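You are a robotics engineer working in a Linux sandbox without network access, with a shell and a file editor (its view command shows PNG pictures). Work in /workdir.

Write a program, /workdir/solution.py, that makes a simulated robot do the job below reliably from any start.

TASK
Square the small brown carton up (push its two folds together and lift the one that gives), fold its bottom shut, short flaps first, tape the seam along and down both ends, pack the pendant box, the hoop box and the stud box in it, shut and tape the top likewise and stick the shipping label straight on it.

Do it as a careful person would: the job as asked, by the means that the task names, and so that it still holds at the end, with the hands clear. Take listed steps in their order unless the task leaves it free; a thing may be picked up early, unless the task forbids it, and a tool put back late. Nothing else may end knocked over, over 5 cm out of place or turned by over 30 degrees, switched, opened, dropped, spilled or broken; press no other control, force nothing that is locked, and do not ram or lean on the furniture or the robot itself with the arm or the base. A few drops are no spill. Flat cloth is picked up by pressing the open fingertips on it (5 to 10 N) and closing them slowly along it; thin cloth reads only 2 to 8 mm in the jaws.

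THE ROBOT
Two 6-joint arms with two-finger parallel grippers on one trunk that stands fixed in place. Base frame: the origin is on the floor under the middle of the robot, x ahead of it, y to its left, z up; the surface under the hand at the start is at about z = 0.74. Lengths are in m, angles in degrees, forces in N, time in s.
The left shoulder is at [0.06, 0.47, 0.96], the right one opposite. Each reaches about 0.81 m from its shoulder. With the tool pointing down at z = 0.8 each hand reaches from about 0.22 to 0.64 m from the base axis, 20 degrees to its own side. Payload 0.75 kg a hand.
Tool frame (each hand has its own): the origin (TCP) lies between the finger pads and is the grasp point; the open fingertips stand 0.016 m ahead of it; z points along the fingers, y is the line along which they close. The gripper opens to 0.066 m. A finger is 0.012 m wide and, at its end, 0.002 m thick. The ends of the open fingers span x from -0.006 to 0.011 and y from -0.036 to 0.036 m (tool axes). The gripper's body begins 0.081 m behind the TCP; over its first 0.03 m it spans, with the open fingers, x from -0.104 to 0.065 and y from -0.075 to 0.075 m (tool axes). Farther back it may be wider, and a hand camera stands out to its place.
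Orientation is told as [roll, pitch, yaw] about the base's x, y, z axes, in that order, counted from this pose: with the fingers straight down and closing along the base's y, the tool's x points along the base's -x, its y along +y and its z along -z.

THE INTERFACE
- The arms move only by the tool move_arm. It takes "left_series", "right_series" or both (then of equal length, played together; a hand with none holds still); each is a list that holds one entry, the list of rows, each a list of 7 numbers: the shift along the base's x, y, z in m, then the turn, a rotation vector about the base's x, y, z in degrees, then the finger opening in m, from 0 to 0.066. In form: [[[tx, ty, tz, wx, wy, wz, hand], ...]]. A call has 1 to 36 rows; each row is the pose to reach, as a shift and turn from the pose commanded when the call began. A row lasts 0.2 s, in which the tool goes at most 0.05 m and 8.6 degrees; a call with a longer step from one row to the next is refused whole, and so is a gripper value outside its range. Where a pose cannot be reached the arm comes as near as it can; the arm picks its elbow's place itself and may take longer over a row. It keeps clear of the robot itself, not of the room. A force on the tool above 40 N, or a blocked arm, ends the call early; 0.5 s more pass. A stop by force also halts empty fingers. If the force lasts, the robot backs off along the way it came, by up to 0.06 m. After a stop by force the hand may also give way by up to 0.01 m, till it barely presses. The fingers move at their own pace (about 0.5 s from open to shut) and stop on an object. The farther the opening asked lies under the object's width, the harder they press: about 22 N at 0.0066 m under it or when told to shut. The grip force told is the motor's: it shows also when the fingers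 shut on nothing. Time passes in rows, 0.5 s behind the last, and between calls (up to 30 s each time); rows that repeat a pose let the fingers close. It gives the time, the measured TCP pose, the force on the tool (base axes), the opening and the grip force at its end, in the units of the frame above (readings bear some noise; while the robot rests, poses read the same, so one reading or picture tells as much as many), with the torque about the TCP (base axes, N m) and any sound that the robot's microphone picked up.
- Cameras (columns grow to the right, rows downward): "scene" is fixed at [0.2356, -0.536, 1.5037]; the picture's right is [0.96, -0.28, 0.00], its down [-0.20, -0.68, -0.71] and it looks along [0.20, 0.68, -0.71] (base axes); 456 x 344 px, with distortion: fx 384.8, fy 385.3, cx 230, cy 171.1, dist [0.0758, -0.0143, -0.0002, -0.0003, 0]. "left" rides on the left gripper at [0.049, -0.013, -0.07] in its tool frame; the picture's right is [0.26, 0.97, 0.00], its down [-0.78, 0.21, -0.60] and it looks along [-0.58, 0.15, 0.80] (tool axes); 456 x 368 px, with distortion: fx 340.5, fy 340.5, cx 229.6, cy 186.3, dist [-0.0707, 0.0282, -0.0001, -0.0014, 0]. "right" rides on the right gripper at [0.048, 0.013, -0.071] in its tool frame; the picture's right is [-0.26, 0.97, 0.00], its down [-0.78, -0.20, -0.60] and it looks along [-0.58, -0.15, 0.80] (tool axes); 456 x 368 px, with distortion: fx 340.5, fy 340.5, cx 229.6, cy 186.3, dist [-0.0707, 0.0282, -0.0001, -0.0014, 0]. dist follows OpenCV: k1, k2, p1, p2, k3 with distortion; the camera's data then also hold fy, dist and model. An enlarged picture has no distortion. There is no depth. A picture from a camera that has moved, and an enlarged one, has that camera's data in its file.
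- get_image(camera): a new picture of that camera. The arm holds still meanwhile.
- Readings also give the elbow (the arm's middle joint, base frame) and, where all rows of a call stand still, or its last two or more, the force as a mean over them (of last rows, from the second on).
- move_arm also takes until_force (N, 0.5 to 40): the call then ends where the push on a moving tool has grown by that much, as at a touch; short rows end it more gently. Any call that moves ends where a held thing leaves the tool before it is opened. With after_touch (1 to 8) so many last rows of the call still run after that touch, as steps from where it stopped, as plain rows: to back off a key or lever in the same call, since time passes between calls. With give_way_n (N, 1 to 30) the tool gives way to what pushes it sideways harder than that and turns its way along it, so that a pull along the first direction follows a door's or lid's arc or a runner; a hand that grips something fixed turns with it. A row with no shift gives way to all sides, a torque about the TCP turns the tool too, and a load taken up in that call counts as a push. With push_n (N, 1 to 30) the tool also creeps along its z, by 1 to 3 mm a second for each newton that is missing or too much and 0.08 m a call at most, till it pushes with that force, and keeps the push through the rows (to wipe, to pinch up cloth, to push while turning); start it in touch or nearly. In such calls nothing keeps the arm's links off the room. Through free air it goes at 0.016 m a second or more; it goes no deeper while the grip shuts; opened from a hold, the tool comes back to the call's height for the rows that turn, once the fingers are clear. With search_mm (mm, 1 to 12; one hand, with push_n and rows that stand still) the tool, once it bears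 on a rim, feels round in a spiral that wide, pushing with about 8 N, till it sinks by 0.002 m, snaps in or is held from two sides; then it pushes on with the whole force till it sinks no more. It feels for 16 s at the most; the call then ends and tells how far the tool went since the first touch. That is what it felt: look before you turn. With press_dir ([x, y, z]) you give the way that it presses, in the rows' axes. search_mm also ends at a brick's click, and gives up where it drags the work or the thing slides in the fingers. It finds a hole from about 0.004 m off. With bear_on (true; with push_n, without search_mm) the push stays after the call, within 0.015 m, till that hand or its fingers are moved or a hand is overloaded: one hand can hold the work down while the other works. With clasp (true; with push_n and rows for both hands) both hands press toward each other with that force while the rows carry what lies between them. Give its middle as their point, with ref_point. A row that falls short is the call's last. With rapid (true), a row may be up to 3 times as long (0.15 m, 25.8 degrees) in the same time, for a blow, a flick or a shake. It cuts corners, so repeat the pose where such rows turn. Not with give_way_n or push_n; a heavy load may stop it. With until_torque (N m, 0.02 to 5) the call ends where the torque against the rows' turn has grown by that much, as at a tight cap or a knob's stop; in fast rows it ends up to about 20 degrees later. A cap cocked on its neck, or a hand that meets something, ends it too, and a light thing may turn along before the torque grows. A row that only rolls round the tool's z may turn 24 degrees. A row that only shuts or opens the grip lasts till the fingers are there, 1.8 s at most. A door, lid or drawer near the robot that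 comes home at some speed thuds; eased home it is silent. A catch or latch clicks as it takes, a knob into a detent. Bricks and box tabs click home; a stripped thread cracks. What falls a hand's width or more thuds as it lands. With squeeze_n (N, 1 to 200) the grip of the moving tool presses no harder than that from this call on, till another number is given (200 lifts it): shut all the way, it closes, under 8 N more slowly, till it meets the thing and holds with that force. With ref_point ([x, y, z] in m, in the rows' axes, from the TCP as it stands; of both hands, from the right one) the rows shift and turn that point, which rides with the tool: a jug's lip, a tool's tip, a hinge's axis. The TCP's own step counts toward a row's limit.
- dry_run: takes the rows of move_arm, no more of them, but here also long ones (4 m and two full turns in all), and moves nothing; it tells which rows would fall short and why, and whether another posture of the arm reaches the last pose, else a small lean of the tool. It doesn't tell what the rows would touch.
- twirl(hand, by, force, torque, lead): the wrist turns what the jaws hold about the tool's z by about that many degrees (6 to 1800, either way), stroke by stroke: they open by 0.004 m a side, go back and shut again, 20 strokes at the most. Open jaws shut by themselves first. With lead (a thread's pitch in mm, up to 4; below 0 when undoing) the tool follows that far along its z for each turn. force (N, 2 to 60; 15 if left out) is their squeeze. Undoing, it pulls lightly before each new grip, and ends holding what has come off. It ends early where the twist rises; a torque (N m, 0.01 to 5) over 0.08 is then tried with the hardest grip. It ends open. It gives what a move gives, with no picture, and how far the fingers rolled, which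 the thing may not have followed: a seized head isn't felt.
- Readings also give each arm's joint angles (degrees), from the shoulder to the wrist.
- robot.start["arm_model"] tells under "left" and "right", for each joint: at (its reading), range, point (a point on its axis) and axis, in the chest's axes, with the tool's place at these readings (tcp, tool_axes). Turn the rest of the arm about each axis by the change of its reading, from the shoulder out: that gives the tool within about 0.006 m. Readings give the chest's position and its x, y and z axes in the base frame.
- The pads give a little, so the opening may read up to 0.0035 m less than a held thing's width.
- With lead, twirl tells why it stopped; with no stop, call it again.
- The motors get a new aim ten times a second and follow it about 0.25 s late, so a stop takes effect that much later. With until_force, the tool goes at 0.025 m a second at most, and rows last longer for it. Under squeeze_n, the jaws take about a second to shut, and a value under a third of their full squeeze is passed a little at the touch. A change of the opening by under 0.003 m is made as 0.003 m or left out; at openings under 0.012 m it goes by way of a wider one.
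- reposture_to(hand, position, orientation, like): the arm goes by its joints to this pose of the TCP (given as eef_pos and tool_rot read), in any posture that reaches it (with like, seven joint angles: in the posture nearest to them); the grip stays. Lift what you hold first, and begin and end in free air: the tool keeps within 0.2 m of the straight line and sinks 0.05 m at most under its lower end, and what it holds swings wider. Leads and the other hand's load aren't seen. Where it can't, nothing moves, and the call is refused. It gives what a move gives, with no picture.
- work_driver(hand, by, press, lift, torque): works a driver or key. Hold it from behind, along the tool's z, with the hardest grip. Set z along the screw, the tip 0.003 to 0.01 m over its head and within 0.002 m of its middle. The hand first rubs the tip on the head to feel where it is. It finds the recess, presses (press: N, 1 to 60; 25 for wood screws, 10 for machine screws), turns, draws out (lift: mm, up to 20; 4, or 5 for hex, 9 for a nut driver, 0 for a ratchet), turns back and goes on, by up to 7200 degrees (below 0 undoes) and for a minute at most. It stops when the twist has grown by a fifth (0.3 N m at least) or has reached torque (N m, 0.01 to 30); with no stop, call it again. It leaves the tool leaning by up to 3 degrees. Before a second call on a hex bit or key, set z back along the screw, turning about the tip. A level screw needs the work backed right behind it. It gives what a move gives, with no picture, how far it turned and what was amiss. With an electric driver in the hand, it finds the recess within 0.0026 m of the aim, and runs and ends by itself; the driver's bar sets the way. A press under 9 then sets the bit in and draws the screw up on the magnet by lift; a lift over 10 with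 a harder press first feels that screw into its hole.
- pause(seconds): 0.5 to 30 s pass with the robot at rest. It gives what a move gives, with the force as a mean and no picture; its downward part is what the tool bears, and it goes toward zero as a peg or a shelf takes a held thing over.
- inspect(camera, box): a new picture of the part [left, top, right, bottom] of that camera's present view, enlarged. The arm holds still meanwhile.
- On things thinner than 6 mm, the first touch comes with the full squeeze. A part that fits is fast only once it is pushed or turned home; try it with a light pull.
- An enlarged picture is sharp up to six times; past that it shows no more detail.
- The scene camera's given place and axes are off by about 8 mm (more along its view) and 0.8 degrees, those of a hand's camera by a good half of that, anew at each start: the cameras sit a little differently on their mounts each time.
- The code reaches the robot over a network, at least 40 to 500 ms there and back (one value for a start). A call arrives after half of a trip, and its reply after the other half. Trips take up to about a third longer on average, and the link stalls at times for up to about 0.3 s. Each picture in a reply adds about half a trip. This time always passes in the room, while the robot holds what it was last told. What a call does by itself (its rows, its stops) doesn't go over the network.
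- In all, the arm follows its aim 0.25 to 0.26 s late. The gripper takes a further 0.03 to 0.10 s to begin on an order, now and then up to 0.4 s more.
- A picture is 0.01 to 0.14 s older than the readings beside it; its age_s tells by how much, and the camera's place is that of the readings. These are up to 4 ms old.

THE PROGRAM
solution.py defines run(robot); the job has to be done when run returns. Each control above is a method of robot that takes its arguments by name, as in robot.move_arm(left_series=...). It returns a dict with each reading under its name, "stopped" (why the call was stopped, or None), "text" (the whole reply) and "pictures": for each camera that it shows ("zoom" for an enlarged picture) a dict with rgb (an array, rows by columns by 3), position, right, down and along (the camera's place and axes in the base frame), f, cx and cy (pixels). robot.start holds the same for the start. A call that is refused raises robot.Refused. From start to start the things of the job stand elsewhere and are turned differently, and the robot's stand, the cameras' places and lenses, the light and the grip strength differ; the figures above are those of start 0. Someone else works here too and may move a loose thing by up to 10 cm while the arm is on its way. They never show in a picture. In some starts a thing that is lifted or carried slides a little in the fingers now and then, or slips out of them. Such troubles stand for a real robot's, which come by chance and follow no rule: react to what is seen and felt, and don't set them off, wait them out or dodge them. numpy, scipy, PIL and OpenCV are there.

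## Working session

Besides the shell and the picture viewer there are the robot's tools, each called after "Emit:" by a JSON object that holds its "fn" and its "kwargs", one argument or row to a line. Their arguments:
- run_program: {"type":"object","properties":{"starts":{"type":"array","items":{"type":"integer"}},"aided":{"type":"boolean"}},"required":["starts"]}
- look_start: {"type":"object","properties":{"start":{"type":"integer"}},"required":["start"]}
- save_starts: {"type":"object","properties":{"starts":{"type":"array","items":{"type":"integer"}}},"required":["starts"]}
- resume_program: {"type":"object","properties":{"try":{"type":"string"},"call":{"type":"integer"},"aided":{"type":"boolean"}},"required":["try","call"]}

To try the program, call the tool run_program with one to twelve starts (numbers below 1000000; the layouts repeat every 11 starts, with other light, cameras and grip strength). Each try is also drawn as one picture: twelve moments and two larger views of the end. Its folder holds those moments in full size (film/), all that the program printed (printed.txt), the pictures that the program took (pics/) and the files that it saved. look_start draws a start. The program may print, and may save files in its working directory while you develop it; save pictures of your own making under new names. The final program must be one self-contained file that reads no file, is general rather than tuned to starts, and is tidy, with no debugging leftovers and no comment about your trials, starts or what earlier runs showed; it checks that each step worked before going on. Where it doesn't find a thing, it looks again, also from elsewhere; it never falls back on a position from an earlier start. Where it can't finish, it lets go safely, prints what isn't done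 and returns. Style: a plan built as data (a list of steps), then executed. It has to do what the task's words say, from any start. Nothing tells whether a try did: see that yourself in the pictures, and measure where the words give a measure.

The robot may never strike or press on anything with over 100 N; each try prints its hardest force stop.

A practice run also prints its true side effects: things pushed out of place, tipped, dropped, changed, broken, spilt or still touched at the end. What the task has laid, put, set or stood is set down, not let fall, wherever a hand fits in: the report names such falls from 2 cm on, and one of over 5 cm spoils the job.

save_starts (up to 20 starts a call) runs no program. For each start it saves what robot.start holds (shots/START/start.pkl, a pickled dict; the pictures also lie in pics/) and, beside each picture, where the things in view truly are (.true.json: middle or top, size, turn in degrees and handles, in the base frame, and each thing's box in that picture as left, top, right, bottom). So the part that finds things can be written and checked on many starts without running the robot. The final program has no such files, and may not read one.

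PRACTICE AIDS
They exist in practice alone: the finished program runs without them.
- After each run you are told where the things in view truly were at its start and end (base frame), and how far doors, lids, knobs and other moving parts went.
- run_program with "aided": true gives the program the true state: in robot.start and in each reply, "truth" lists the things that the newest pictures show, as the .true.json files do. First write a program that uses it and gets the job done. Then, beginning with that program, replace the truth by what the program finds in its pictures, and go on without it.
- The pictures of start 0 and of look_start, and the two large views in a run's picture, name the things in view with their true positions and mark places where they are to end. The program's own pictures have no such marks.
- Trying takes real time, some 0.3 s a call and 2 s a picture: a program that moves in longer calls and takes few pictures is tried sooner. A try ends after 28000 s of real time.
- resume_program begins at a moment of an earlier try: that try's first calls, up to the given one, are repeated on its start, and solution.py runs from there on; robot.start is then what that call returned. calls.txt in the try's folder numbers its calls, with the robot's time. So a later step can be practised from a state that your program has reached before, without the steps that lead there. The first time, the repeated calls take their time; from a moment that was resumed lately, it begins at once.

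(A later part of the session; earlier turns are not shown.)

View /workdir/pics/m.png

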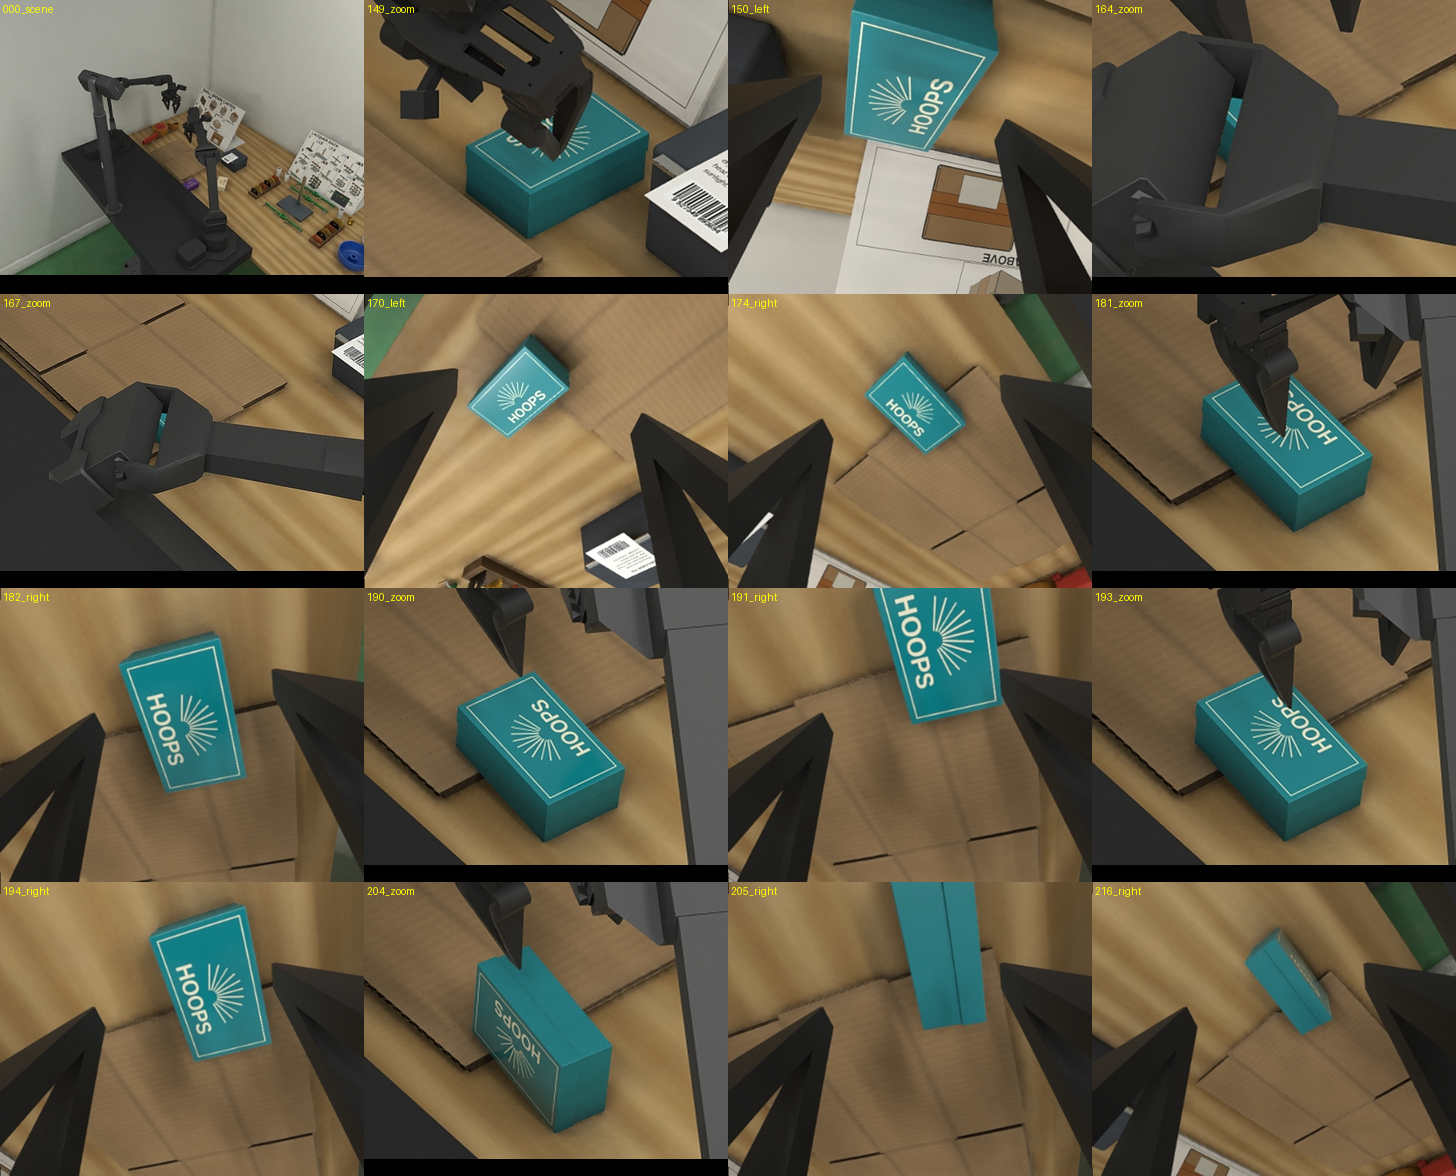

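```bash
cd /workdir && cat src/0_head.txt src/a_motion.py
```

```text
"""Sets a flat carton up, tapes its bottom, packs three boxes in it, tapes its top and labels it.

The hand cameras first look at the table from many sides, which tells the errors of the joints and the cameras.
Things are found by fitting their edges to the pictures. PLAN, at the end, lists the steps of the job.
"""
import contextlib
import copy
import functools
import itertools
import re

import cv2
import numpy as np
from scipy.sparse import coo_matrix
from scipy.sparse.csgraph import connected_components
from scipy.spatial.transform import Rotation

# ---------------------------------------------------------------- geometry

TABLE = 0.74
X, Y, UP = np.eye(3)
DOWN = np.diag([-1.0, 1.0, -1.0])   # the tool's axes with the fingers straight down
OPEN = 0.066                        # widest opening of the fingers
TIP = 0.016                         # the fingertips stand this far ahead of the TCP


class Failed(Exception):
    """A step did not work out."""


def turn(vector):
    return Rotation.from_rotvec(np.radians(vector)).as_matrix()


def turn_of(matrix):
    return np.degrees(Rotation.from_matrix(matrix).as_rotvec())


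def spin(angle):
    c, s = cos(angle), sin(angle)
    return np.array([[c, -s, 0], [s, c, 0], [0, 0, 1]])


def pitch(angle):
    c, s = cos(angle), sin(angle)
    return np.array([[c, 0, s], [0, 1, 0], [-s, 0, c]])


def cos(angle):
    return np.cos(np.radians(angle))


def sin(angle):
    return np.sin(np.radians(angle))


def atan(y, x):
    return np.degrees(np.arctan2(y, x))


def wrap(angle, period=360):
    return (angle + period / 2) % period - period / 2


def norm(vector):
    return np.linalg.norm(vector, axis=-1)


def unit(vector):
    return np.asarray(vector, float) / norm(vector)[..., None]


def heading(vector):
    return atan(vector[1], vector[0])


def toward(angle):
    return np.array([cos(angle), sin(angle), 0])


def at_height(point, z):
    return np.array([point[0], point[1], z])


def arc(angle, along, radius):
    """The point at that angle above a level direction."""
    return radius * (cos(angle) * along + sin(angle) * UP)


def frame(z, x):
    z = unit(z)
    x = unit(x - z * (x @ z))
    return np.column_stack([x, np.cross(z, x), z])


def tilt(course, lean, roll=0):
    """The tool leaning from straight down to point along a course; roll 0 has the camera below."""
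    return spin(course) @ pitch(-lean) @ DOWN @ spin(roll)


def by_tip(tip, axes, opening=None):
    """The pose that puts the fingertips at a place."""
    return tip - TIP * axes[:, 2], axes, opening


# ---------------------------------------------------------------- arms

JOINTS = [0, 1, 3, 4, 5, 6]                         # the readings that belong to real joints
UPPER_ARM, FOREARM, WRIST = (0.0596, 0.3), 0.3, 0.1997
LAG = np.array([.25, .68, .55, .22, .18, .35])      # degrees that friction holds each joint back
STIFFNESS = np.array([55, 300, 265, 48, 48, 10])  # N m for each radian
# Balls that fill the hand, in the tool's axes: x, y, z and radius. The first six move with the fingers.
GRIPPER = np.array([(0, 0, .008, .008), (0, 0, .008, .008), (.004, -.002, -.022, .012), (.004, .002, -.022, .012),
                    (.008, -.007, -.052, .015), (.008, .007, -.052, .015), (0, -.057, -.095, .02), (0, .057, -.095, .02),
                    (0, 0, -.1, .035), (.046, 0, -.082, .022), (-.095, 0, -.118, .026), (-.055, 0, -.135, .022),
                    (0, 0, -.15, .036), (0, 0, -.2, .04)])
NOTHING = np.zeros((0, 4))


class Hand:
    """One arm. p, R, w and q are what is wanted of it, pos and rot where it truly is."""

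    def __init__(self, bot, side):
        self.bot, self.side = bot, side
        self.sign = 1 if side == 'left' else -1
        model = bot.last['arm_model'][side]
        self.shoulder = np.add(model['point'][1], bot.last['chest position'])
        self.limits = np.array(model['range'])[JOINTS] + [2, -2]
        self.offset = np.zeros(6)       # true joint angles less their readings
        self.sag = np.zeros(6)          # readings less the command, at rest
        self.way = np.zeros(6)          # the sense in which each joint last turned
        self.load = NOTHING             # balls that fill what the hand holds
        self.taken = None               # the poses by which it took up a box or the gun, and its joint angles at the last
        self.w = float(np.clip(self.width, 0, OPEN))
        self.halt()

    def reading(self, name):
        return np.array(self.bot.last[f'{self.side}_{name}'])

    @property
    def width(self):
        return self.reading('gripper_width')

    @property
    def force(self):
        return self.reading('ft_force')

    @property
    def q_read(self):
        return self.reading('joint angles')[JOINTS]

    @property
    def pose_read(self):
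        return self.reading('eef_pos'), Rotation.from_euler('xyz', self.reading('tool_rot'), True).as_matrix() @ DOWN

    @property
    def pos(self):
        return self.pose_read[0] + self.fk(self.q_read + self.offset)[0] - self.fk(self.q_read)[0]

    @property
    def rot(self):
        return self.fk(self.q_read + self.offset)[1]

    @property
    def lag(self):
        return self.pos - self.p

    def chain(self, q):
        base = spin(-self.sign * q[0])
        elbow = self.shoulder + base @ pitch(q[1]) @ [UPPER_ARM[0], 0, UPPER_ARM[1]]
        fore = base @ pitch(q[1] + q[2])
        return elbow, elbow + FOREARM * fore[:, 2], fore @ spin(-self.sign * q[3]) @ pitch(q[4]) @ spin(-self.sign * q[5])

    def fk(self, q):
        _, wrist, axes = self.chain(q)
        return wrist + WRIST * axes[:, 2], axes

    def postures(self, p, axes):
        """The joint angles that reach a pose."""
        d = p - WRIST * axes[:, 2] - self.shoulder
        upper, kink = np.hypot(*UPPER_ARM), atan(*UPPER_ARM)
        c = (d @ d - upper ** 2 - FOREARM ** 2) / (2 * upper * FOREARM)
        if not -0.88 < c < 0.995:
            return []
        bend = np.degrees(np.arccos(c))
        lift = atan(np.hypot(d[0], d[1]), d[2]) - atan(FOREARM * sin(bend), upper + FOREARM * c) - kink
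        m = (spin(heading(d)) @ pitch(lift + bend + kink)).T @ axes
        a, b, g = atan(m[1, 2], m[0, 2]), atan(np.hypot(m[0, 2], m[1, 2]), m[2, 2]), atan(m[2, 1], -m[2, 0])
        both = [np.array([-self.sign * heading(d), lift, bend + kink,
                          wrap(k - self.sign * a), s * b, wrap(k - self.sign * g)]) for k, s in ((0, 1), (180, -1))]
        return [q for q in both if np.all((q > self.limits[:, 0]) & (q < self.limits[:, 1]))]

    def follow(self, q, poses):
        """The joint angles along a path, as far as the arm gets without a change of posture."""
        path = []
        for pose in poses:
            near = [s for s in self.postures(pose[0], pose[1]) if abs(s - q).max() < 50]
            if not near:
                break
            q = near[0]
            path.append(q)
        return path

    def pressing(self, pose, force, point):
        """The pose to aim at, so that the soft arm stands at a pose and pushes with a force at a point."""
        q = min(self.postures(*pose[:2]), key=lambda q: abs(q - self.q).max(), default=None)
        if q is None:
            return pose
        lever = (point - pose[0]) @ pose[1]
        moved = np.array([p + axes @ lever for p, axes in map(self.fk, q + np.degrees(np.eye(6) / 1000))])
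        return (*self.fk(q + np.degrees(1000 * (moved - point) @ force / STIFFNESS)), *pose[2:])

    def balls(self, q):
        """Balls that fill the forearm, the hand and its load: their middles for each row of joint angles, and radii."""
        q = np.atleast_2d(q) * [-self.sign, 1, 1, -self.sign, 1, -self.sign]
        upper, fore = (Rotation.from_euler('ZY', np.c_[q[:, 0], bend], True) for bend in (q[:, 1], q[:, 1] + q[:, 2]))
        elbow = self.shoulder + upper.apply([UPPER_ARM[0], 0, UPPER_ARM[1]])
        arm = elbow[:, None] + fore.apply(UP)[:, None] * np.linspace(0, FOREARM, 7)[:, None]
        held = np.vstack([GRIPPER, self.load]) + [0, 0, WRIST, 0]
        held[:6, 1] += np.tile([-0.5, 0.5], 3) * self.width
        axes = (fore * Rotation.from_euler('ZYZ', q[:, 3:], True)).as_matrix()
        hand = arm[:, -1:] + held[:, :3] @ axes.transpose(0, 2, 1)
        return np.concatenate([hand, arm[:, :-1]], 1), np.r_[held[:, 3], [0.035] * 6]

    def halt(self):
        """Takes the place where the arm stands for its command."""
        self.command, self.way = self.pose_read, np.zeros(6)
        self.p, self.R, self.q = self.pos, self.rot, self.q_read + self.offset

    def aim(self, q, way):
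        return q - self.offset + LAG * way - self.sag

    def trim(self):
        """At rest in free air, what is left between the wanted and the reached angles is sag."""
        if abs(self.q[4]) > 8:
            self.sag = np.clip(self.sag + self.q_read + self.offset - self.q, -4, 4)


def densify(start, poses, step, swing):
    """Fills in rows between poses for one or both hands; None keeps the value before."""
    now, rows = list(start), []
    for k in range(max(map(len, poses))):
        goals = [[a if b is None else b for a, b in itertools.zip_longest(c, track[min(k, len(track) - 1)])]
                 for c, track in zip(now, poses)]
        turns = [turn_of(g[1] @ c[1].T) for c, g in zip(now, goals)]
        n = max(max(norm(g[0] - c[0]) / step, norm(t) / swing) for c, g, t in zip(now, goals, turns))
        n = max(1, int(np.ceil(n - 1e-6)))
        for f in np.arange(1, n + 1) / n:
            rows.append([(c[0] + (g[0] - c[0]) * f, turn(t * f) @ c[1], c[2] + (g[2] - c[2]) * f)
                         for c, g, t in zip(now, goals, turns)])
        now = goals
    return list(zip(*rows))


class Block:
    """One or more upright boxes that the arms keep clear of."""

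    def __init__(self, centre, size, top, yaw=0):
        self.centre, self.half, self.top, self.axes = np.atleast_2d(centre)[:, :2], np.array(size) / 2, top, spin(yaw)[:2, :2]

    def distance(self, points):
        beside = abs((points[..., None, :2] - self.centre) @ self.axes) - self.half
        return np.maximum(beside.max(-1), points[..., 2:] - self.top).min(-1)


class Bot:
    """Moves the two arms in true coordinates."""

    def __init__(self, robot):
        self.robot, self.last, self.heard = robot, robot.start, ''
        self.left, self.right = self.hands = Hand(self, 'left'), Hand(self, 'right')
        self.blocks = {'table': Block((1, 0), (1.7, 3), TABLE), 'stand': Block((0, 0), (0.356, 1.3), 0.833)}

    def call(self, name, **arguments):
        try:
            reply = getattr(self.robot, name)(**arguments)
        except self.robot.Refused as refusal:
            raise Failed(f'{name} is refused: {refusal}') from None
        if 'left_eef_pos' in reply:
            self.last = reply
        self.heard += ' '.join(re.findall(r'heard: (.*)', reply['text']))
        return reply

    def play(self, tracks, step=0.035, swing=6.5, free=False, **options):
        """Takes one or both hands through poses (place, axes, opening)."""
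        hands = list(tracks)
        dense = densify([(h.p, h.R, h.w) for h in hands], [tracks[h] for h in hands], step, swing)
        rows = {h: self.rows(h, poses) for h, poses in zip(hands, dense)}
        for first in range(0, len(dense[0]), 36):
            part = {h: rows[h][first:first + 36] for h in hands}
            series = {f'{h.side}_series': [[[*map(float, p - h.command[0]), *map(float, turn_of(R @ h.command[1].T)),
                                             float(np.clip(pose[2], 0, OPEN))] for (p, R), pose, *_ in part[h]]]
                      for h in hands}
            reply = self.call('move_arm', **series, **options)
            for h in hands:
                h.command, (h.p, h.R, h.w), h.q, h.way = part[h][-1]
            if reply['stopped'] or any('out of reach' in key for key in reply):
                row = re.search(r'row (\d+)', reply['stopped'] or '')
                for h in hands:
                    h.w = part[h][min(int(row[1]), len(part[h])) - 1 if row else -1][1][2]
                    h.halt()
                raise Failed(reply['stopped'] or 'a hand falls short of its aim')
        if free:
            for h in hands:
                h.trim()

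    @staticmethod
    def rows(hand, poses):
        path = hand.follow(hand.q, poses)
        if len(path) < len(poses):
            raise Failed(f'the {hand.side} hand cannot reach {np.round(poses[len(path)][0], 3)}')
        rows, last, way, (p, axes) = [], hand.q, hand.way, hand.command
        for pose, q in zip(poses, path):
            way, last = np.clip(way + (q - last) / 0.06, -1, 1), q
            goal = hand.fk(hand.aim(q, way))
            shift, swing = goal[0] - p, turn_of(goal[1] @ axes.T)
            p = p + shift * min(1, 0.049 / (norm(shift) + 1e-9))
            axes = turn(swing * min(1, 8.4 / (norm(swing) + 1e-9))) @ axes
            rows.append(((p, axes), pose, q, way))
        return rows

    def go(self, hand, *poses, **options):
        self.play({hand: poses}, **options)

    def fly(self, hand, *poses, **options):
        self.play({hand: poses}, free=True, **options)

    def shift(self, hand, vector, **options):
        self.go(hand, (hand.p + vector,), **options)

    def grip(self, hand, opening, **options):
        self.go(hand, (None, None, opening), **options)

    def settle(self, goals, most=0.02):
        """Aims beyond the goals till the hands are truly there."""
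        for _ in range(3):
            if max(norm(h.pos - goal) for h, goal in goals.items()) > 0.0015:
                self.play({h: [(goal + np.clip(h.p - h.pos, -most, most),)] for h, goal in goals.items()})

    def track(self, hand, poses, most=0.015, **options):
        """Goes from pose to pose, making up at each for what the hand fell short at the one before."""
        lead = np.zeros(3)
        for p, *rest in poses:
            self.go(hand, (p + lead, *rest), **options)
            lead = np.clip(lead - 0.8 * (hand.pos - p), -most, most)

    def clearance(self, hand, q, ignore=()):
        """For each row of joint angles, the distance from the things round the arm."""
        middles, radii = hand.balls(q)
        return np.min([block.distance(middles) - radii for name, block in self.blocks.items() if name not in ignore], (0, 2))

    def apart(self, hand, q):
        """For each row of joint angles, the distance from the other arm."""
        other = self.hands[hand is self.left]
        (middles, radii), (others, their_radii) = hand.balls(q), other.balls(other.q)
        return (norm(middles[:, :, None] - others) - radii[:, None] - their_radii).min((1, 2))

    def posture_for(self, hand, poses, ignore=(), margin=0.008):
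        """Joint angles at the first pose from which the arm can go through all poses, or None."""
        dense = densify([(poses[0][0], poses[0][1], 0)], [poses], 0.03, 8)[0]
        best = None, -np.inf
        for q in hand.postures(*poses[0][:2]):
            path = np.array(hand.follow(q, dense))
            if len(path) == len(dense) and self.clearance(hand, path, ignore).min() > margin:
                room = (np.minimum(path - hand.limits[:, 0], hand.limits[:, 1] - path) * [2, 2, 2, 1, 1, 1]).min()
                score = min(room, 20) + min(abs(path[:, 4]).min(), 15) - abs(q - hand.q).sum() / 40
                if room > 5 and path[:, 2].min() > 30 and score > best[1]:
                    best = q, score
        return best[0]

    def travel(self, hand, poses, ignore=(), margin=0.008):
        """Brings the hand through free air to the first of the poses, in a posture that suits them all."""
        goal = self.posture_for(hand, poses, ignore, margin)
        if goal is None:
            raise Failed(f'the {hand.side} hand has no posture for {np.round(poses[0][0], 3)}')
        if len(poses[0]) > 2 and poses[0][2] is not None and abs(poses[0][2] - hand.w) > 0.002:
            self.grip(hand, poses[0][2])
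        self.move_joints(hand, goal)

    def move_joints(self, hand, goal):
        """Goes by the joints, and by way of other postures where the direct way is not free.
        A hand with a load keeps it ahead of the robot and keeps pointing downward."""
        def room(q):
            middles = hand.balls(q)[0]
            rooms = [self.clearance(hand, q), self.apart(hand, q) - 0.01]
            if len(hand.load):
                rooms += [middles[:, 13, 2] - middles[:, 12, 2] + 0.015, middles[:, len(GRIPPER):-6, 0].min(1) - 0.16]
            return np.min(rooms, 0)

        def score(corners):
            path = np.vstack([np.linspace(a, b, int(abs(b - a).max() / 4) + 2) for a, b in zip(corners, corners[1:])])
            near_ends = [left + abs(path - end).max(1) / 1500 for left, end in zip(at_ends, corners[[0, -1]])]
            short = (room(path) - np.min(near_ends, 0).clip(max=0.03)).min()
            return min(short, 0) - abs(np.diff(corners, axis=0) * [1, 1, 1, 0.4, 0.6, 0.3]).sum() / 40000, short

        def search(count):
            line = corners = np.linspace(hand.q, goal, count + 2)
            result = score(line)
            for number in range(900):
                trial = (line if number < 150 else corners).copy()
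                trial[1:-1] += chance.normal(0, 1, (count, 6)) * [20, 20, 20, 30, 25, 30] * chance.choice([0.15, 0.4, 1.2])
                trial[1:-1] = np.clip(trial[1:-1], [max(best[[0, -1], 0].min() - 30, -60), -42, 30, -167, -97, -167],
                                      [min(best[[0, -1], 0].max() + 30, 110), best[[0, -1], 1].max() + 8, 150, 167, 100, 167])
                result, corners = max((result, corners), (score(trial), trial), key=lambda pair: pair[0])
                if number > 300 and result[1] >= 0:
                    break
            return result, corners

        at_ends, chance = room([hand.q, goal]) - 0.004, np.random.default_rng(0)
        best = np.array([hand.q, goal])
        result = score(best)
        for attempt in range(14):
            if result[1] >= -0.001 * attempt:
                break
            result, best = max((result, best), search(2 + attempt % 2), key=lambda pair: pair[0])
        if result[1] < -0.018:
            raise Failed(f'the {hand.side} arm finds no free way')
        for a, b in zip(best, best[1:]):
            for q in np.linspace(a, b, int(abs(b - a).max() / 70) + 2)[1:]:
                self.hop(hand, q)
        hand.trim()

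    def hop(self, hand, q):
        way = np.clip(hand.way + (q - hand.q) / 0.06, -1, 1)
        aim = np.clip(hand.aim(q, way), *hand.limits.T)
        p, axes = hand.fk(aim)
        try:
            self.call('reposture_to', hand=hand.side, position=p.tolist(), like=np.insert(aim, 2, 0).tolist(),
                      orientation=Rotation.from_matrix(axes @ DOWN).as_euler('xyz', True).tolist())
        except Failed:
            if abs(q - hand.q).max() < 12:
                return self.go(hand, hand.fk(q), step=0.015)
            self.hop(hand, (hand.q + q) / 2)
            return self.hop(hand, q)
        if self.last['stopped']:
            hand.halt()
            raise Failed(self.last['stopped'])
        hand.command, hand.q, hand.way = (p, axes), q, way
        hand.p, hand.R = hand.fk(q)

    def touch(self, hand, direction, distance):
        """Steps along a direction till something stands in the way."""
        push = -hand.force @ direction
        for _ in range(int(distance / 0.003)):
            before = hand.pos
            self.shift(hand, 0.003 * direction)
            push, earlier = -hand.force @ direction, push
            if (hand.pos - before) @ direction < 0.0006 and push > earlier + 3:
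                return True
        return False
```

```bash
cd /workdir && cat src/h_move.py src/j_pack.py
```

```text
# ---------------------------------------------------------------- carrying the carton

LIFT = 0.018    # the carton is carried this far over the table
SQUEEZE = 9     # and clasped with this force


def rolled(place, angle):
    """A stop for the carton on the table, rolled from its side onto its top flaps (90) or its bottom (-90):
    its middle, its axes (along, bottom to top, across) and the hands' lean toward its top."""
    height = (LONG_RIM + (FLAP if angle > 0 else CARD / 2)) * abs(sin(angle)) + (HALF_WIDE + CARD) * cos(angle)
    return at_height(place, TABLE + height), spin(place[2]) @ turn(-angle * X), np.interp(angle, [-90, 0], [-11, 15])


def carried(stops):
    """From the first of the stops to the last, by way of all of them lifted."""
    return [stops[0], *[(middle + LIFT * UP, *rest) for middle, *rest in stops], stops[-1]]


class Carrying(Folding):
    def at_end(self, hand, stop, gap=HALF_LONG + CARD, offset=0.0, up=0.0, opening=OPEN):
        middle, axes, lean = stop
        tip = middle + axes @ [-hand.sign * gap, 0.014, offset] + up * UP
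        return by_tip(tip, axes @ frame([hand.sign * cos(lean), sin(lean), 0], -Y), opening)

    def clasp(self, thing, route, offset=0.0, opening=0.012):
        """Clasps the carton by its ends between the fingertips of both hands, and takes it along a route.
        With the left hand spread and the right one nearly shut, all fingertips bear."""
        def pose(hand, stop, gap, up=0.0, force=0.0):
            at = self.at_end(hand, stop, gap, offset, up, OPEN if hand is self.left else opening)
            return hand.pressing(at, force * hand.sign * stop[1][:, 0], at[0])

        def both(stops, gap, up=0.0, force=0.0, **options):
            self.bot.play({hand: [pose(hand, stop, gap, up, force) for stop in stops] for hand in self.hands}, **options)

        def go():
            stops = route()
            for hand in self.hands:
                self.bot.travel(hand, [pose(hand, stops[0], wall + 0.06, 0.04), *[pose(hand, stop, wall) for stop in stops]],
                                [thing.name, 'label', 'tape gun'], 0.002)
            return stops

        wall = HALF_LONG + CARD
        first, *stops = self.line_up(thing, go)
        both([first], wall + 0.04, free=True)
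        both([first], wall + 0.022, free=True, step=0.01)
        both([first], wall, step=0.008)
        both([first], wall, force=SQUEEZE, step=0.008)
        both(stops[:-1], wall, force=SQUEEZE, step=0.015, swing=5)
        both(stops[-1:], wall, force=SQUEEZE, step=0.004)
        both(stops[-1:], wall, step=0.008)
        both(stops[-1:], wall + 0.02, step=0.008, free=True)
        both(stops[-1:], wall + 0.05, 0.03, step=0.012, free=True)

    def work_place(self):
        """Where both hands reach all flaps and the gun can pass: x, y and yaw."""
        return np.array([max(0.4, self.edge + 0.125), 0.122, -102])

    def stand_up(self):
        """Stands the open carton on its top flaps, with its bottom up."""
        blank, place = self.blank, self.work_place()

        def route():
            middle = blank.centre + CARD * UP + arc(blank.values[3], blank.axes[:, 0], HALF_WIDE)
            start = np.array([max(middle[0], 0.335), place[1], -90])
            rolling = [rolled(start + (place - start) * angle / 90, angle) for angle in range(0, 91, 10)]
            return carried([(middle, blank.axes, 15), *rolling])

        self.clasp(blank, route, 0.022)
        self.carton.values = np.r_[place, 90, 0, 0, 0, 0]
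        self.find(self.carton)

    def turn_over(self):
        """Turns the carton onto its taped bottom. Its open flaps swing away from the robot, short of the label."""
        carton, (near, far) = self.carton, np.minimum(self.label.tip[0] - np.array([0.155, 0.11]), 0.37)

        def place(angle):
            return np.array([np.interp(angle, [-70, -20], [far, near]), 0.09, -94])

        self.clasp(carton, lambda: carried([rolled(carton.values, 90),
                                            *[rolled(place(angle), angle) for angle in range(90, -91, -10)]]))
        carton.legs, carton.taped, carton.values = False, 0, np.r_[place(-90), 90, 0, 0, 0, 0]
        self.find(carton)

    def shove(self, place):
        """Carries the carton elsewhere while it stands on its flaps, and slides it there once it stands on its bottom."""
        carton = self.carton

        def route():
            stops = [rolled(values, 90 if carton.legs else -90) for values in (carton.values, place)]
            return carried(stops) if carton.legs else [*stops, stops[-1]]

        self.clasp(carton, route, opening=0.012 if carton.legs else OPEN)
        carton.values = np.r_[place, carton.values[3:]]
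        self.find(carton)

    def keep_at(self, place, leeway):
        for slack in (1, 1, 1.5, 2):
            if np.all(abs(self.carton.values[:3] - place) < slack * np.array(leeway)):
                return
            self.shove(place)
        raise Failed('the carton does not get into place')

    def place_for_folding(self):
        self.see_folds(FOLD_STATES)
        self.keep_at(self.work_place(), [0.02, 0.018, 6])

    def place_for_taping(self):
        if self.carton.folds[2:].min() > 60:
            self.see_folds([FOLD_STATES[-1], (90, 90, 90, 90)])
        self.keep_at(self.work_place() + [0, -0.003, 1.5], [0.016, 0.009, 4.5])

    def place_for_packing(self):
        self.keep_at(np.array([np.clip(self.label.tip[0] - 0.11, self.edge + 0.07, 0.37), -0.02, -90]), [0.02, 0.02, 7])


# ---------------------------------------------------------------- packing

FLOOR = 2 * CARD        # of the carton, over the table
PACK_LEAN = 22          # the hand leans so, since its body would else land on the far flap


class Packing(Boxes, Folding):
    def in_carton(self, u, z, bank=0.0, opening=None):
        """The pose inside the carton, with the hand banked so that its body keeps to the middle."""
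        n = self.carton.axes[:, 1]
        return at_height(self.on_carton(u, 0.028, 0), z), turn(-bank * n) @ tilt(heading(n), PACK_LEAN), opening

    def push_box(self, side):
        """Pushes the box beside the fingers against an end wall, by opening them."""
        bot, right, low = self.bot, self.right, LID + FLOOR + 0.003
        bot.fly(right, self.in_carton(0.018 * side, low + 0.034, 3 * side), step=0.008)
        bot.fly(right, self.in_carton(-0.02 * side, low + 0.034, -5 * side, 0.008), step=0.01)
        bot.settle({right: right.p})
        bot.go(right, self.in_carton(-0.022 * side, low, -5 * side), step=0.006)
        bot.go(right, self.in_carton(0, low, 0, OPEN), step=0.002)
        bot.track(right, [self.in_carton(0.01 * side, low, side)] * 2, 0.005, step=0.003)
        bot.go(right, self.in_carton(0, low, 0, 0.05), step=0.005)

    def pack(self, name, side):
        """Sets a box into the carton: at its right end (1), its left end (-1) or between them (0)."""
        bot, right, box, high = self.bot, self.right, self.boxes[name], self.carton.level + FLAP + 0.062

        def inside(z):
            return self.in_carton(0.026 * side, z, 6 * side)

        def route(hand, way):
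            axes, grip = tilt(box.values[2] + way, PACK_LEAN), at_height(box.centre, LID) + 0.008 * toward(box.values[2] + way)
            beside, facing, _ = self.in_carton(0.2, LID + 0.02)
            return [(grip + 0.095 * UP + 0.07 * axes[:, 0], axes, OPEN), (grip, axes), (at_height(grip, LID + 0.06), axes),
                    (at_height(beside, LID + 0.06), facing), (at_height(beside, high),), inside(high), inside(LID + FLOOR)]

        if name not in bot.blocks:
            return
        self.park(self.left)
        self.find(self.carton)
        _, poses = self.approach_box(box, route, [(right, 0), (right, 180)], [*self.boxes, 'carton'])
        self.take_box(right, poses[1])
        low = right.pos[2] + FLOOR + 0.002
        if not self.holds_box(right):
            bot.grip(right, OPEN)
            raise Failed(f'the {name} is not in the hand')
        bot.fly(right, poses[2])
        right.taken = poses[:3], right.q
        bot.fly(right, *poses[3:6])
        for z in (high - 0.045, high - 0.075):
            bot.fly(right, inside(z), step=0.012)
        bot.track(right, [inside(low + up) for up in (0.06, 0.042, 0.015, 0)], 0.006, step=0.008)
        if not self.holds_box(right) or right.pos[2] > low + 0.012:
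            raise Failed(f'the {name} does not get down into the carton')
        bot.grip(right, OPEN if side else 0.062)
        right.taken = None
        del bot.blocks[name]
        if side:
            self.push_box(side)
        bot.fly(right, self.in_carton(0, low + 0.04), step=0.008)
        bot.fly(right, self.in_carton(0, high), step=0.02)
```

```bash
cd /workdir && cat dev/harness.py dev/build.sh dev/probe.py dev/x.py; sed -n 1,110p src/b_sight.py
```

```text
import sys; sys.path.insert(0,'/workdir/dev')
exec(open('/workdir/dev/aid.py').read())
exec(open('/workdir/dev/x.py').read())
#!/bin/bash
# build.sh: the real solution.py; build.sh dev: the harness
cd /workdir
if [ "$1" = dev ]; then cp dev/harness.py solution.py; else cat src/0_head.txt src/[a-y]_*.py > solution.py; cp solution.py dev/built_$(date +%H%M).py; wc -l solution.py; fi
import numpy as np, json
def run(robot):
    s=robot.start
    print(*[l[:90] for l in s['text'].split('\n') if l.startswith(('time','heard','left_eef','left_ft_f','right_eef','right_ft_f','right_joint','stopped'))],sep=' | ')
    r=robot.get_image(camera='scene'); p=r['pictures']['scene']
    d=np.array(s['left_eef_pos'])-[0,0,.12]-p['position']; z=d@p['along']; u,v=p['cx']+p['f']*(d@p['right'])/z,p['cy']+p['f']*(d@p['down'])/z; h=p['f']*.25/z
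    robot.inspect(camera='scene',box=[int(max(0,u-h*1.2)),int(max(0,v-h)),int(min(455,u+h*1.2)),int(min(343,v+h))]); robot.get_image(camera='left')
UNTIL=99


# ---------------------------------------------------------------- cameras

# Standard errors: the scene camera's place and turn, then for each arm its joints and its camera's place and turn.
ERRORS = np.r_[[0.006] * 3, [0.6] * 3, np.tile([.5, .5, .5, 2.5, 2.5, 2.5, .003, .003, .003, .4, .4, .4], 2)]
LID = TABLE + 0.034                             # the boxes' printed lids give the level
WOOD = (0, 0.25, 0.38)                          # lightness, redness and yellowness of the table and the card
LENS = np.array([0.0485, -0.013, -0.0705])      # the left camera in its tool's axes; the right one mirrors it
LENS_AXES = frame([-0.58, 0.15, 0.8], np.array([0.26, 0.97, 0]))


class View:
    """A picture freed of distortion, and the place from which it was taken."""

    def __init__(self, picture, hand=None):
        self.hand, self.q = hand, hand and hand.q_read
        self.focal = np.array([picture['f'], picture.get('fy', picture['f'])])
        self.middle = np.array([picture['cx'], picture['cy']])
        self.told = np.array(picture['position']), frame(picture['along'], np.array(picture['right']))
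        self.rgb = np.ascontiguousarray(picture['rgb'])
        self.size = self.rgb.shape[1::-1]
        if 'dist' in picture:
            matrix = np.r_[np.c_[np.diag(self.focal), self.middle], [UP]]
            maps = cv2.initUndistortRectifyMap(matrix, np.array(picture['dist']), None, matrix, self.size, cv2.CV_32F)
            self.rgb = cv2.remap(self.rgb, *maps, cv2.INTER_CUBIC, borderMode=cv2.BORDER_REPLICATE)

    def place(self, errors):
        """Sets the true place and axes, given the errors of the cameras and joints."""
        eye, axes = self.told
        if self.hand is None:
            self.eye, self.axes = eye + errors[:3], turn(errors[3:6]) @ axes
        else:
            own = errors[6:18] if self.hand.sign > 0 else errors[18:]
            (p, told), (true_p, true) = self.hand.fk(self.q), self.hand.fk(self.q + own[:6])
            self.eye = true_p + true @ (told.T @ (eye - p) + own[6:9])
            self.axes = true @ turn(own[9:]) @ told.T @ axes
        return self

    def project(self, points):
        local = (points - self.eye) @ self.axes
        return local[..., :2] / np.maximum(local[..., 2:], 0.01) * self.focal + self.middle

    def shows(self, pixels, border=3):
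        return np.all((pixels > border) & (pixels < np.subtract(self.size, border + 1)), -1)

    def local_rays(self, pixels):
        flat = (np.asarray(pixels, float) - self.middle) / self.focal
        return unit(np.concatenate([flat, np.ones_like(flat[..., :1])], -1))

    def pixel_size(self, points):
        return norm(points - self.eye) / self.focal[0]

    def tones(self):
        """Lightness, redness and yellowness, as logarithms so that the light's strength drops out."""
        r, g, b = np.log(cv2.GaussianBlur(self.rgb.astype(np.float32), (0, 0), 0.9) + 10).transpose(2, 0, 1)
        return np.dstack([(r + g + b) / 3, r - g, g - b])

    def slopes(self):
        """The change of the tones along columns and rows, in units of a plain edge."""
        slopes = np.stack([cv2.Sobel(self.tones * np.float32([1, 2, 1.3]), cv2.CV_32F, 1 - k, k) / 8 for k in (0, 1)], 2)
        return slopes / max(0.018, 2.5 * np.median(np.sqrt((slopes ** 2).sum((2, 3)))))

    def hues(self):
        """The tones set so that the wood has its known hue, which frees them of the camera's colour cast."""
        tones = self.tones[::3, ::3].reshape(-1, 3)
        wooden = (abs(tones[:, 1] - WOOD[1]) < 0.2) & (abs(tones[:, 2] - WOOD[2]) < 0.26) & (tones[:, 0] > 3.9)
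        hues = self.tones - np.float32(np.median(tones[wooden], 0) - WOOD if wooden.sum() > 200 else (4.7, 0, 0))
        hues[..., 1:] /= np.maximum(norm(hues[..., 1:]) / 0.5, 1)[..., None]
        return hues

    def arms(self):
        """Where the picture is grey and not bright over some width, as the robot is."""
        dull = (norm(self.hues[..., 1:]) < 0.24) & (self.hues[..., 0] < 0.1)
        return cv2.dilate(cv2.morphologyEx(dull.astype(np.uint8), cv2.MORPH_OPEN, np.ones((7, 7))), np.ones((7, 7))) > 0

    def unprinted(self):
        """The same view with fine dark print wiped off."""
        view = copy.copy(self)
        view.rgb = cv2.morphologyEx(self.rgb, cv2.MORPH_CLOSE, cv2.getStructuringElement(cv2.MORPH_ELLIPSE, (9, 9)))
        for name in ('tones', 'slopes', 'hues'):
            view.__dict__.pop(name, None)
        return view

    def cover(self, middles, radii):
        """Counts balls as part of the arms."""
        for middle, radius in zip(middles, radii):
            if (middle - self.eye) @ self.axes[:, 2] > radius:
                centre, size = self.project(middle).astype(int).tolist(), int(radius / self.pixel_size(middle))
                self.arms = cv2.circle(self.arms.astype(np.uint8), centre, size, 1, -1) > 0

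    def at(self, image, pixels):
        column, row = np.clip(np.rint(pixels), 0, np.subtract(self.size, 1)).astype(int).T
        return image[row.T, column.T]


def features(view):
    """Rays to distinct spots of a picture, and their descriptions."""
    grey = cv2.cvtColor(view.rgb, cv2.COLOR_RGB2GRAY)
    bright = cv2.erode(cv2.blur(grey, (9, 9)), np.ones((7, 7))) > 0.45 * np.percentile(grey, 70)
    spots, looks = cv2.SIFT_create(900, contrastThreshold=0.015, enable_precise_upscale=True).detectAndCompute(
        grey, bright.astype(np.uint8))
    if looks is None:
        return np.zeros((0, 3)), np.zeros((0, 128))
    return view.local_rays([spot.pt for spot in spots]), np.sqrt(looks / looks.sum(1, keepdims=True))
```

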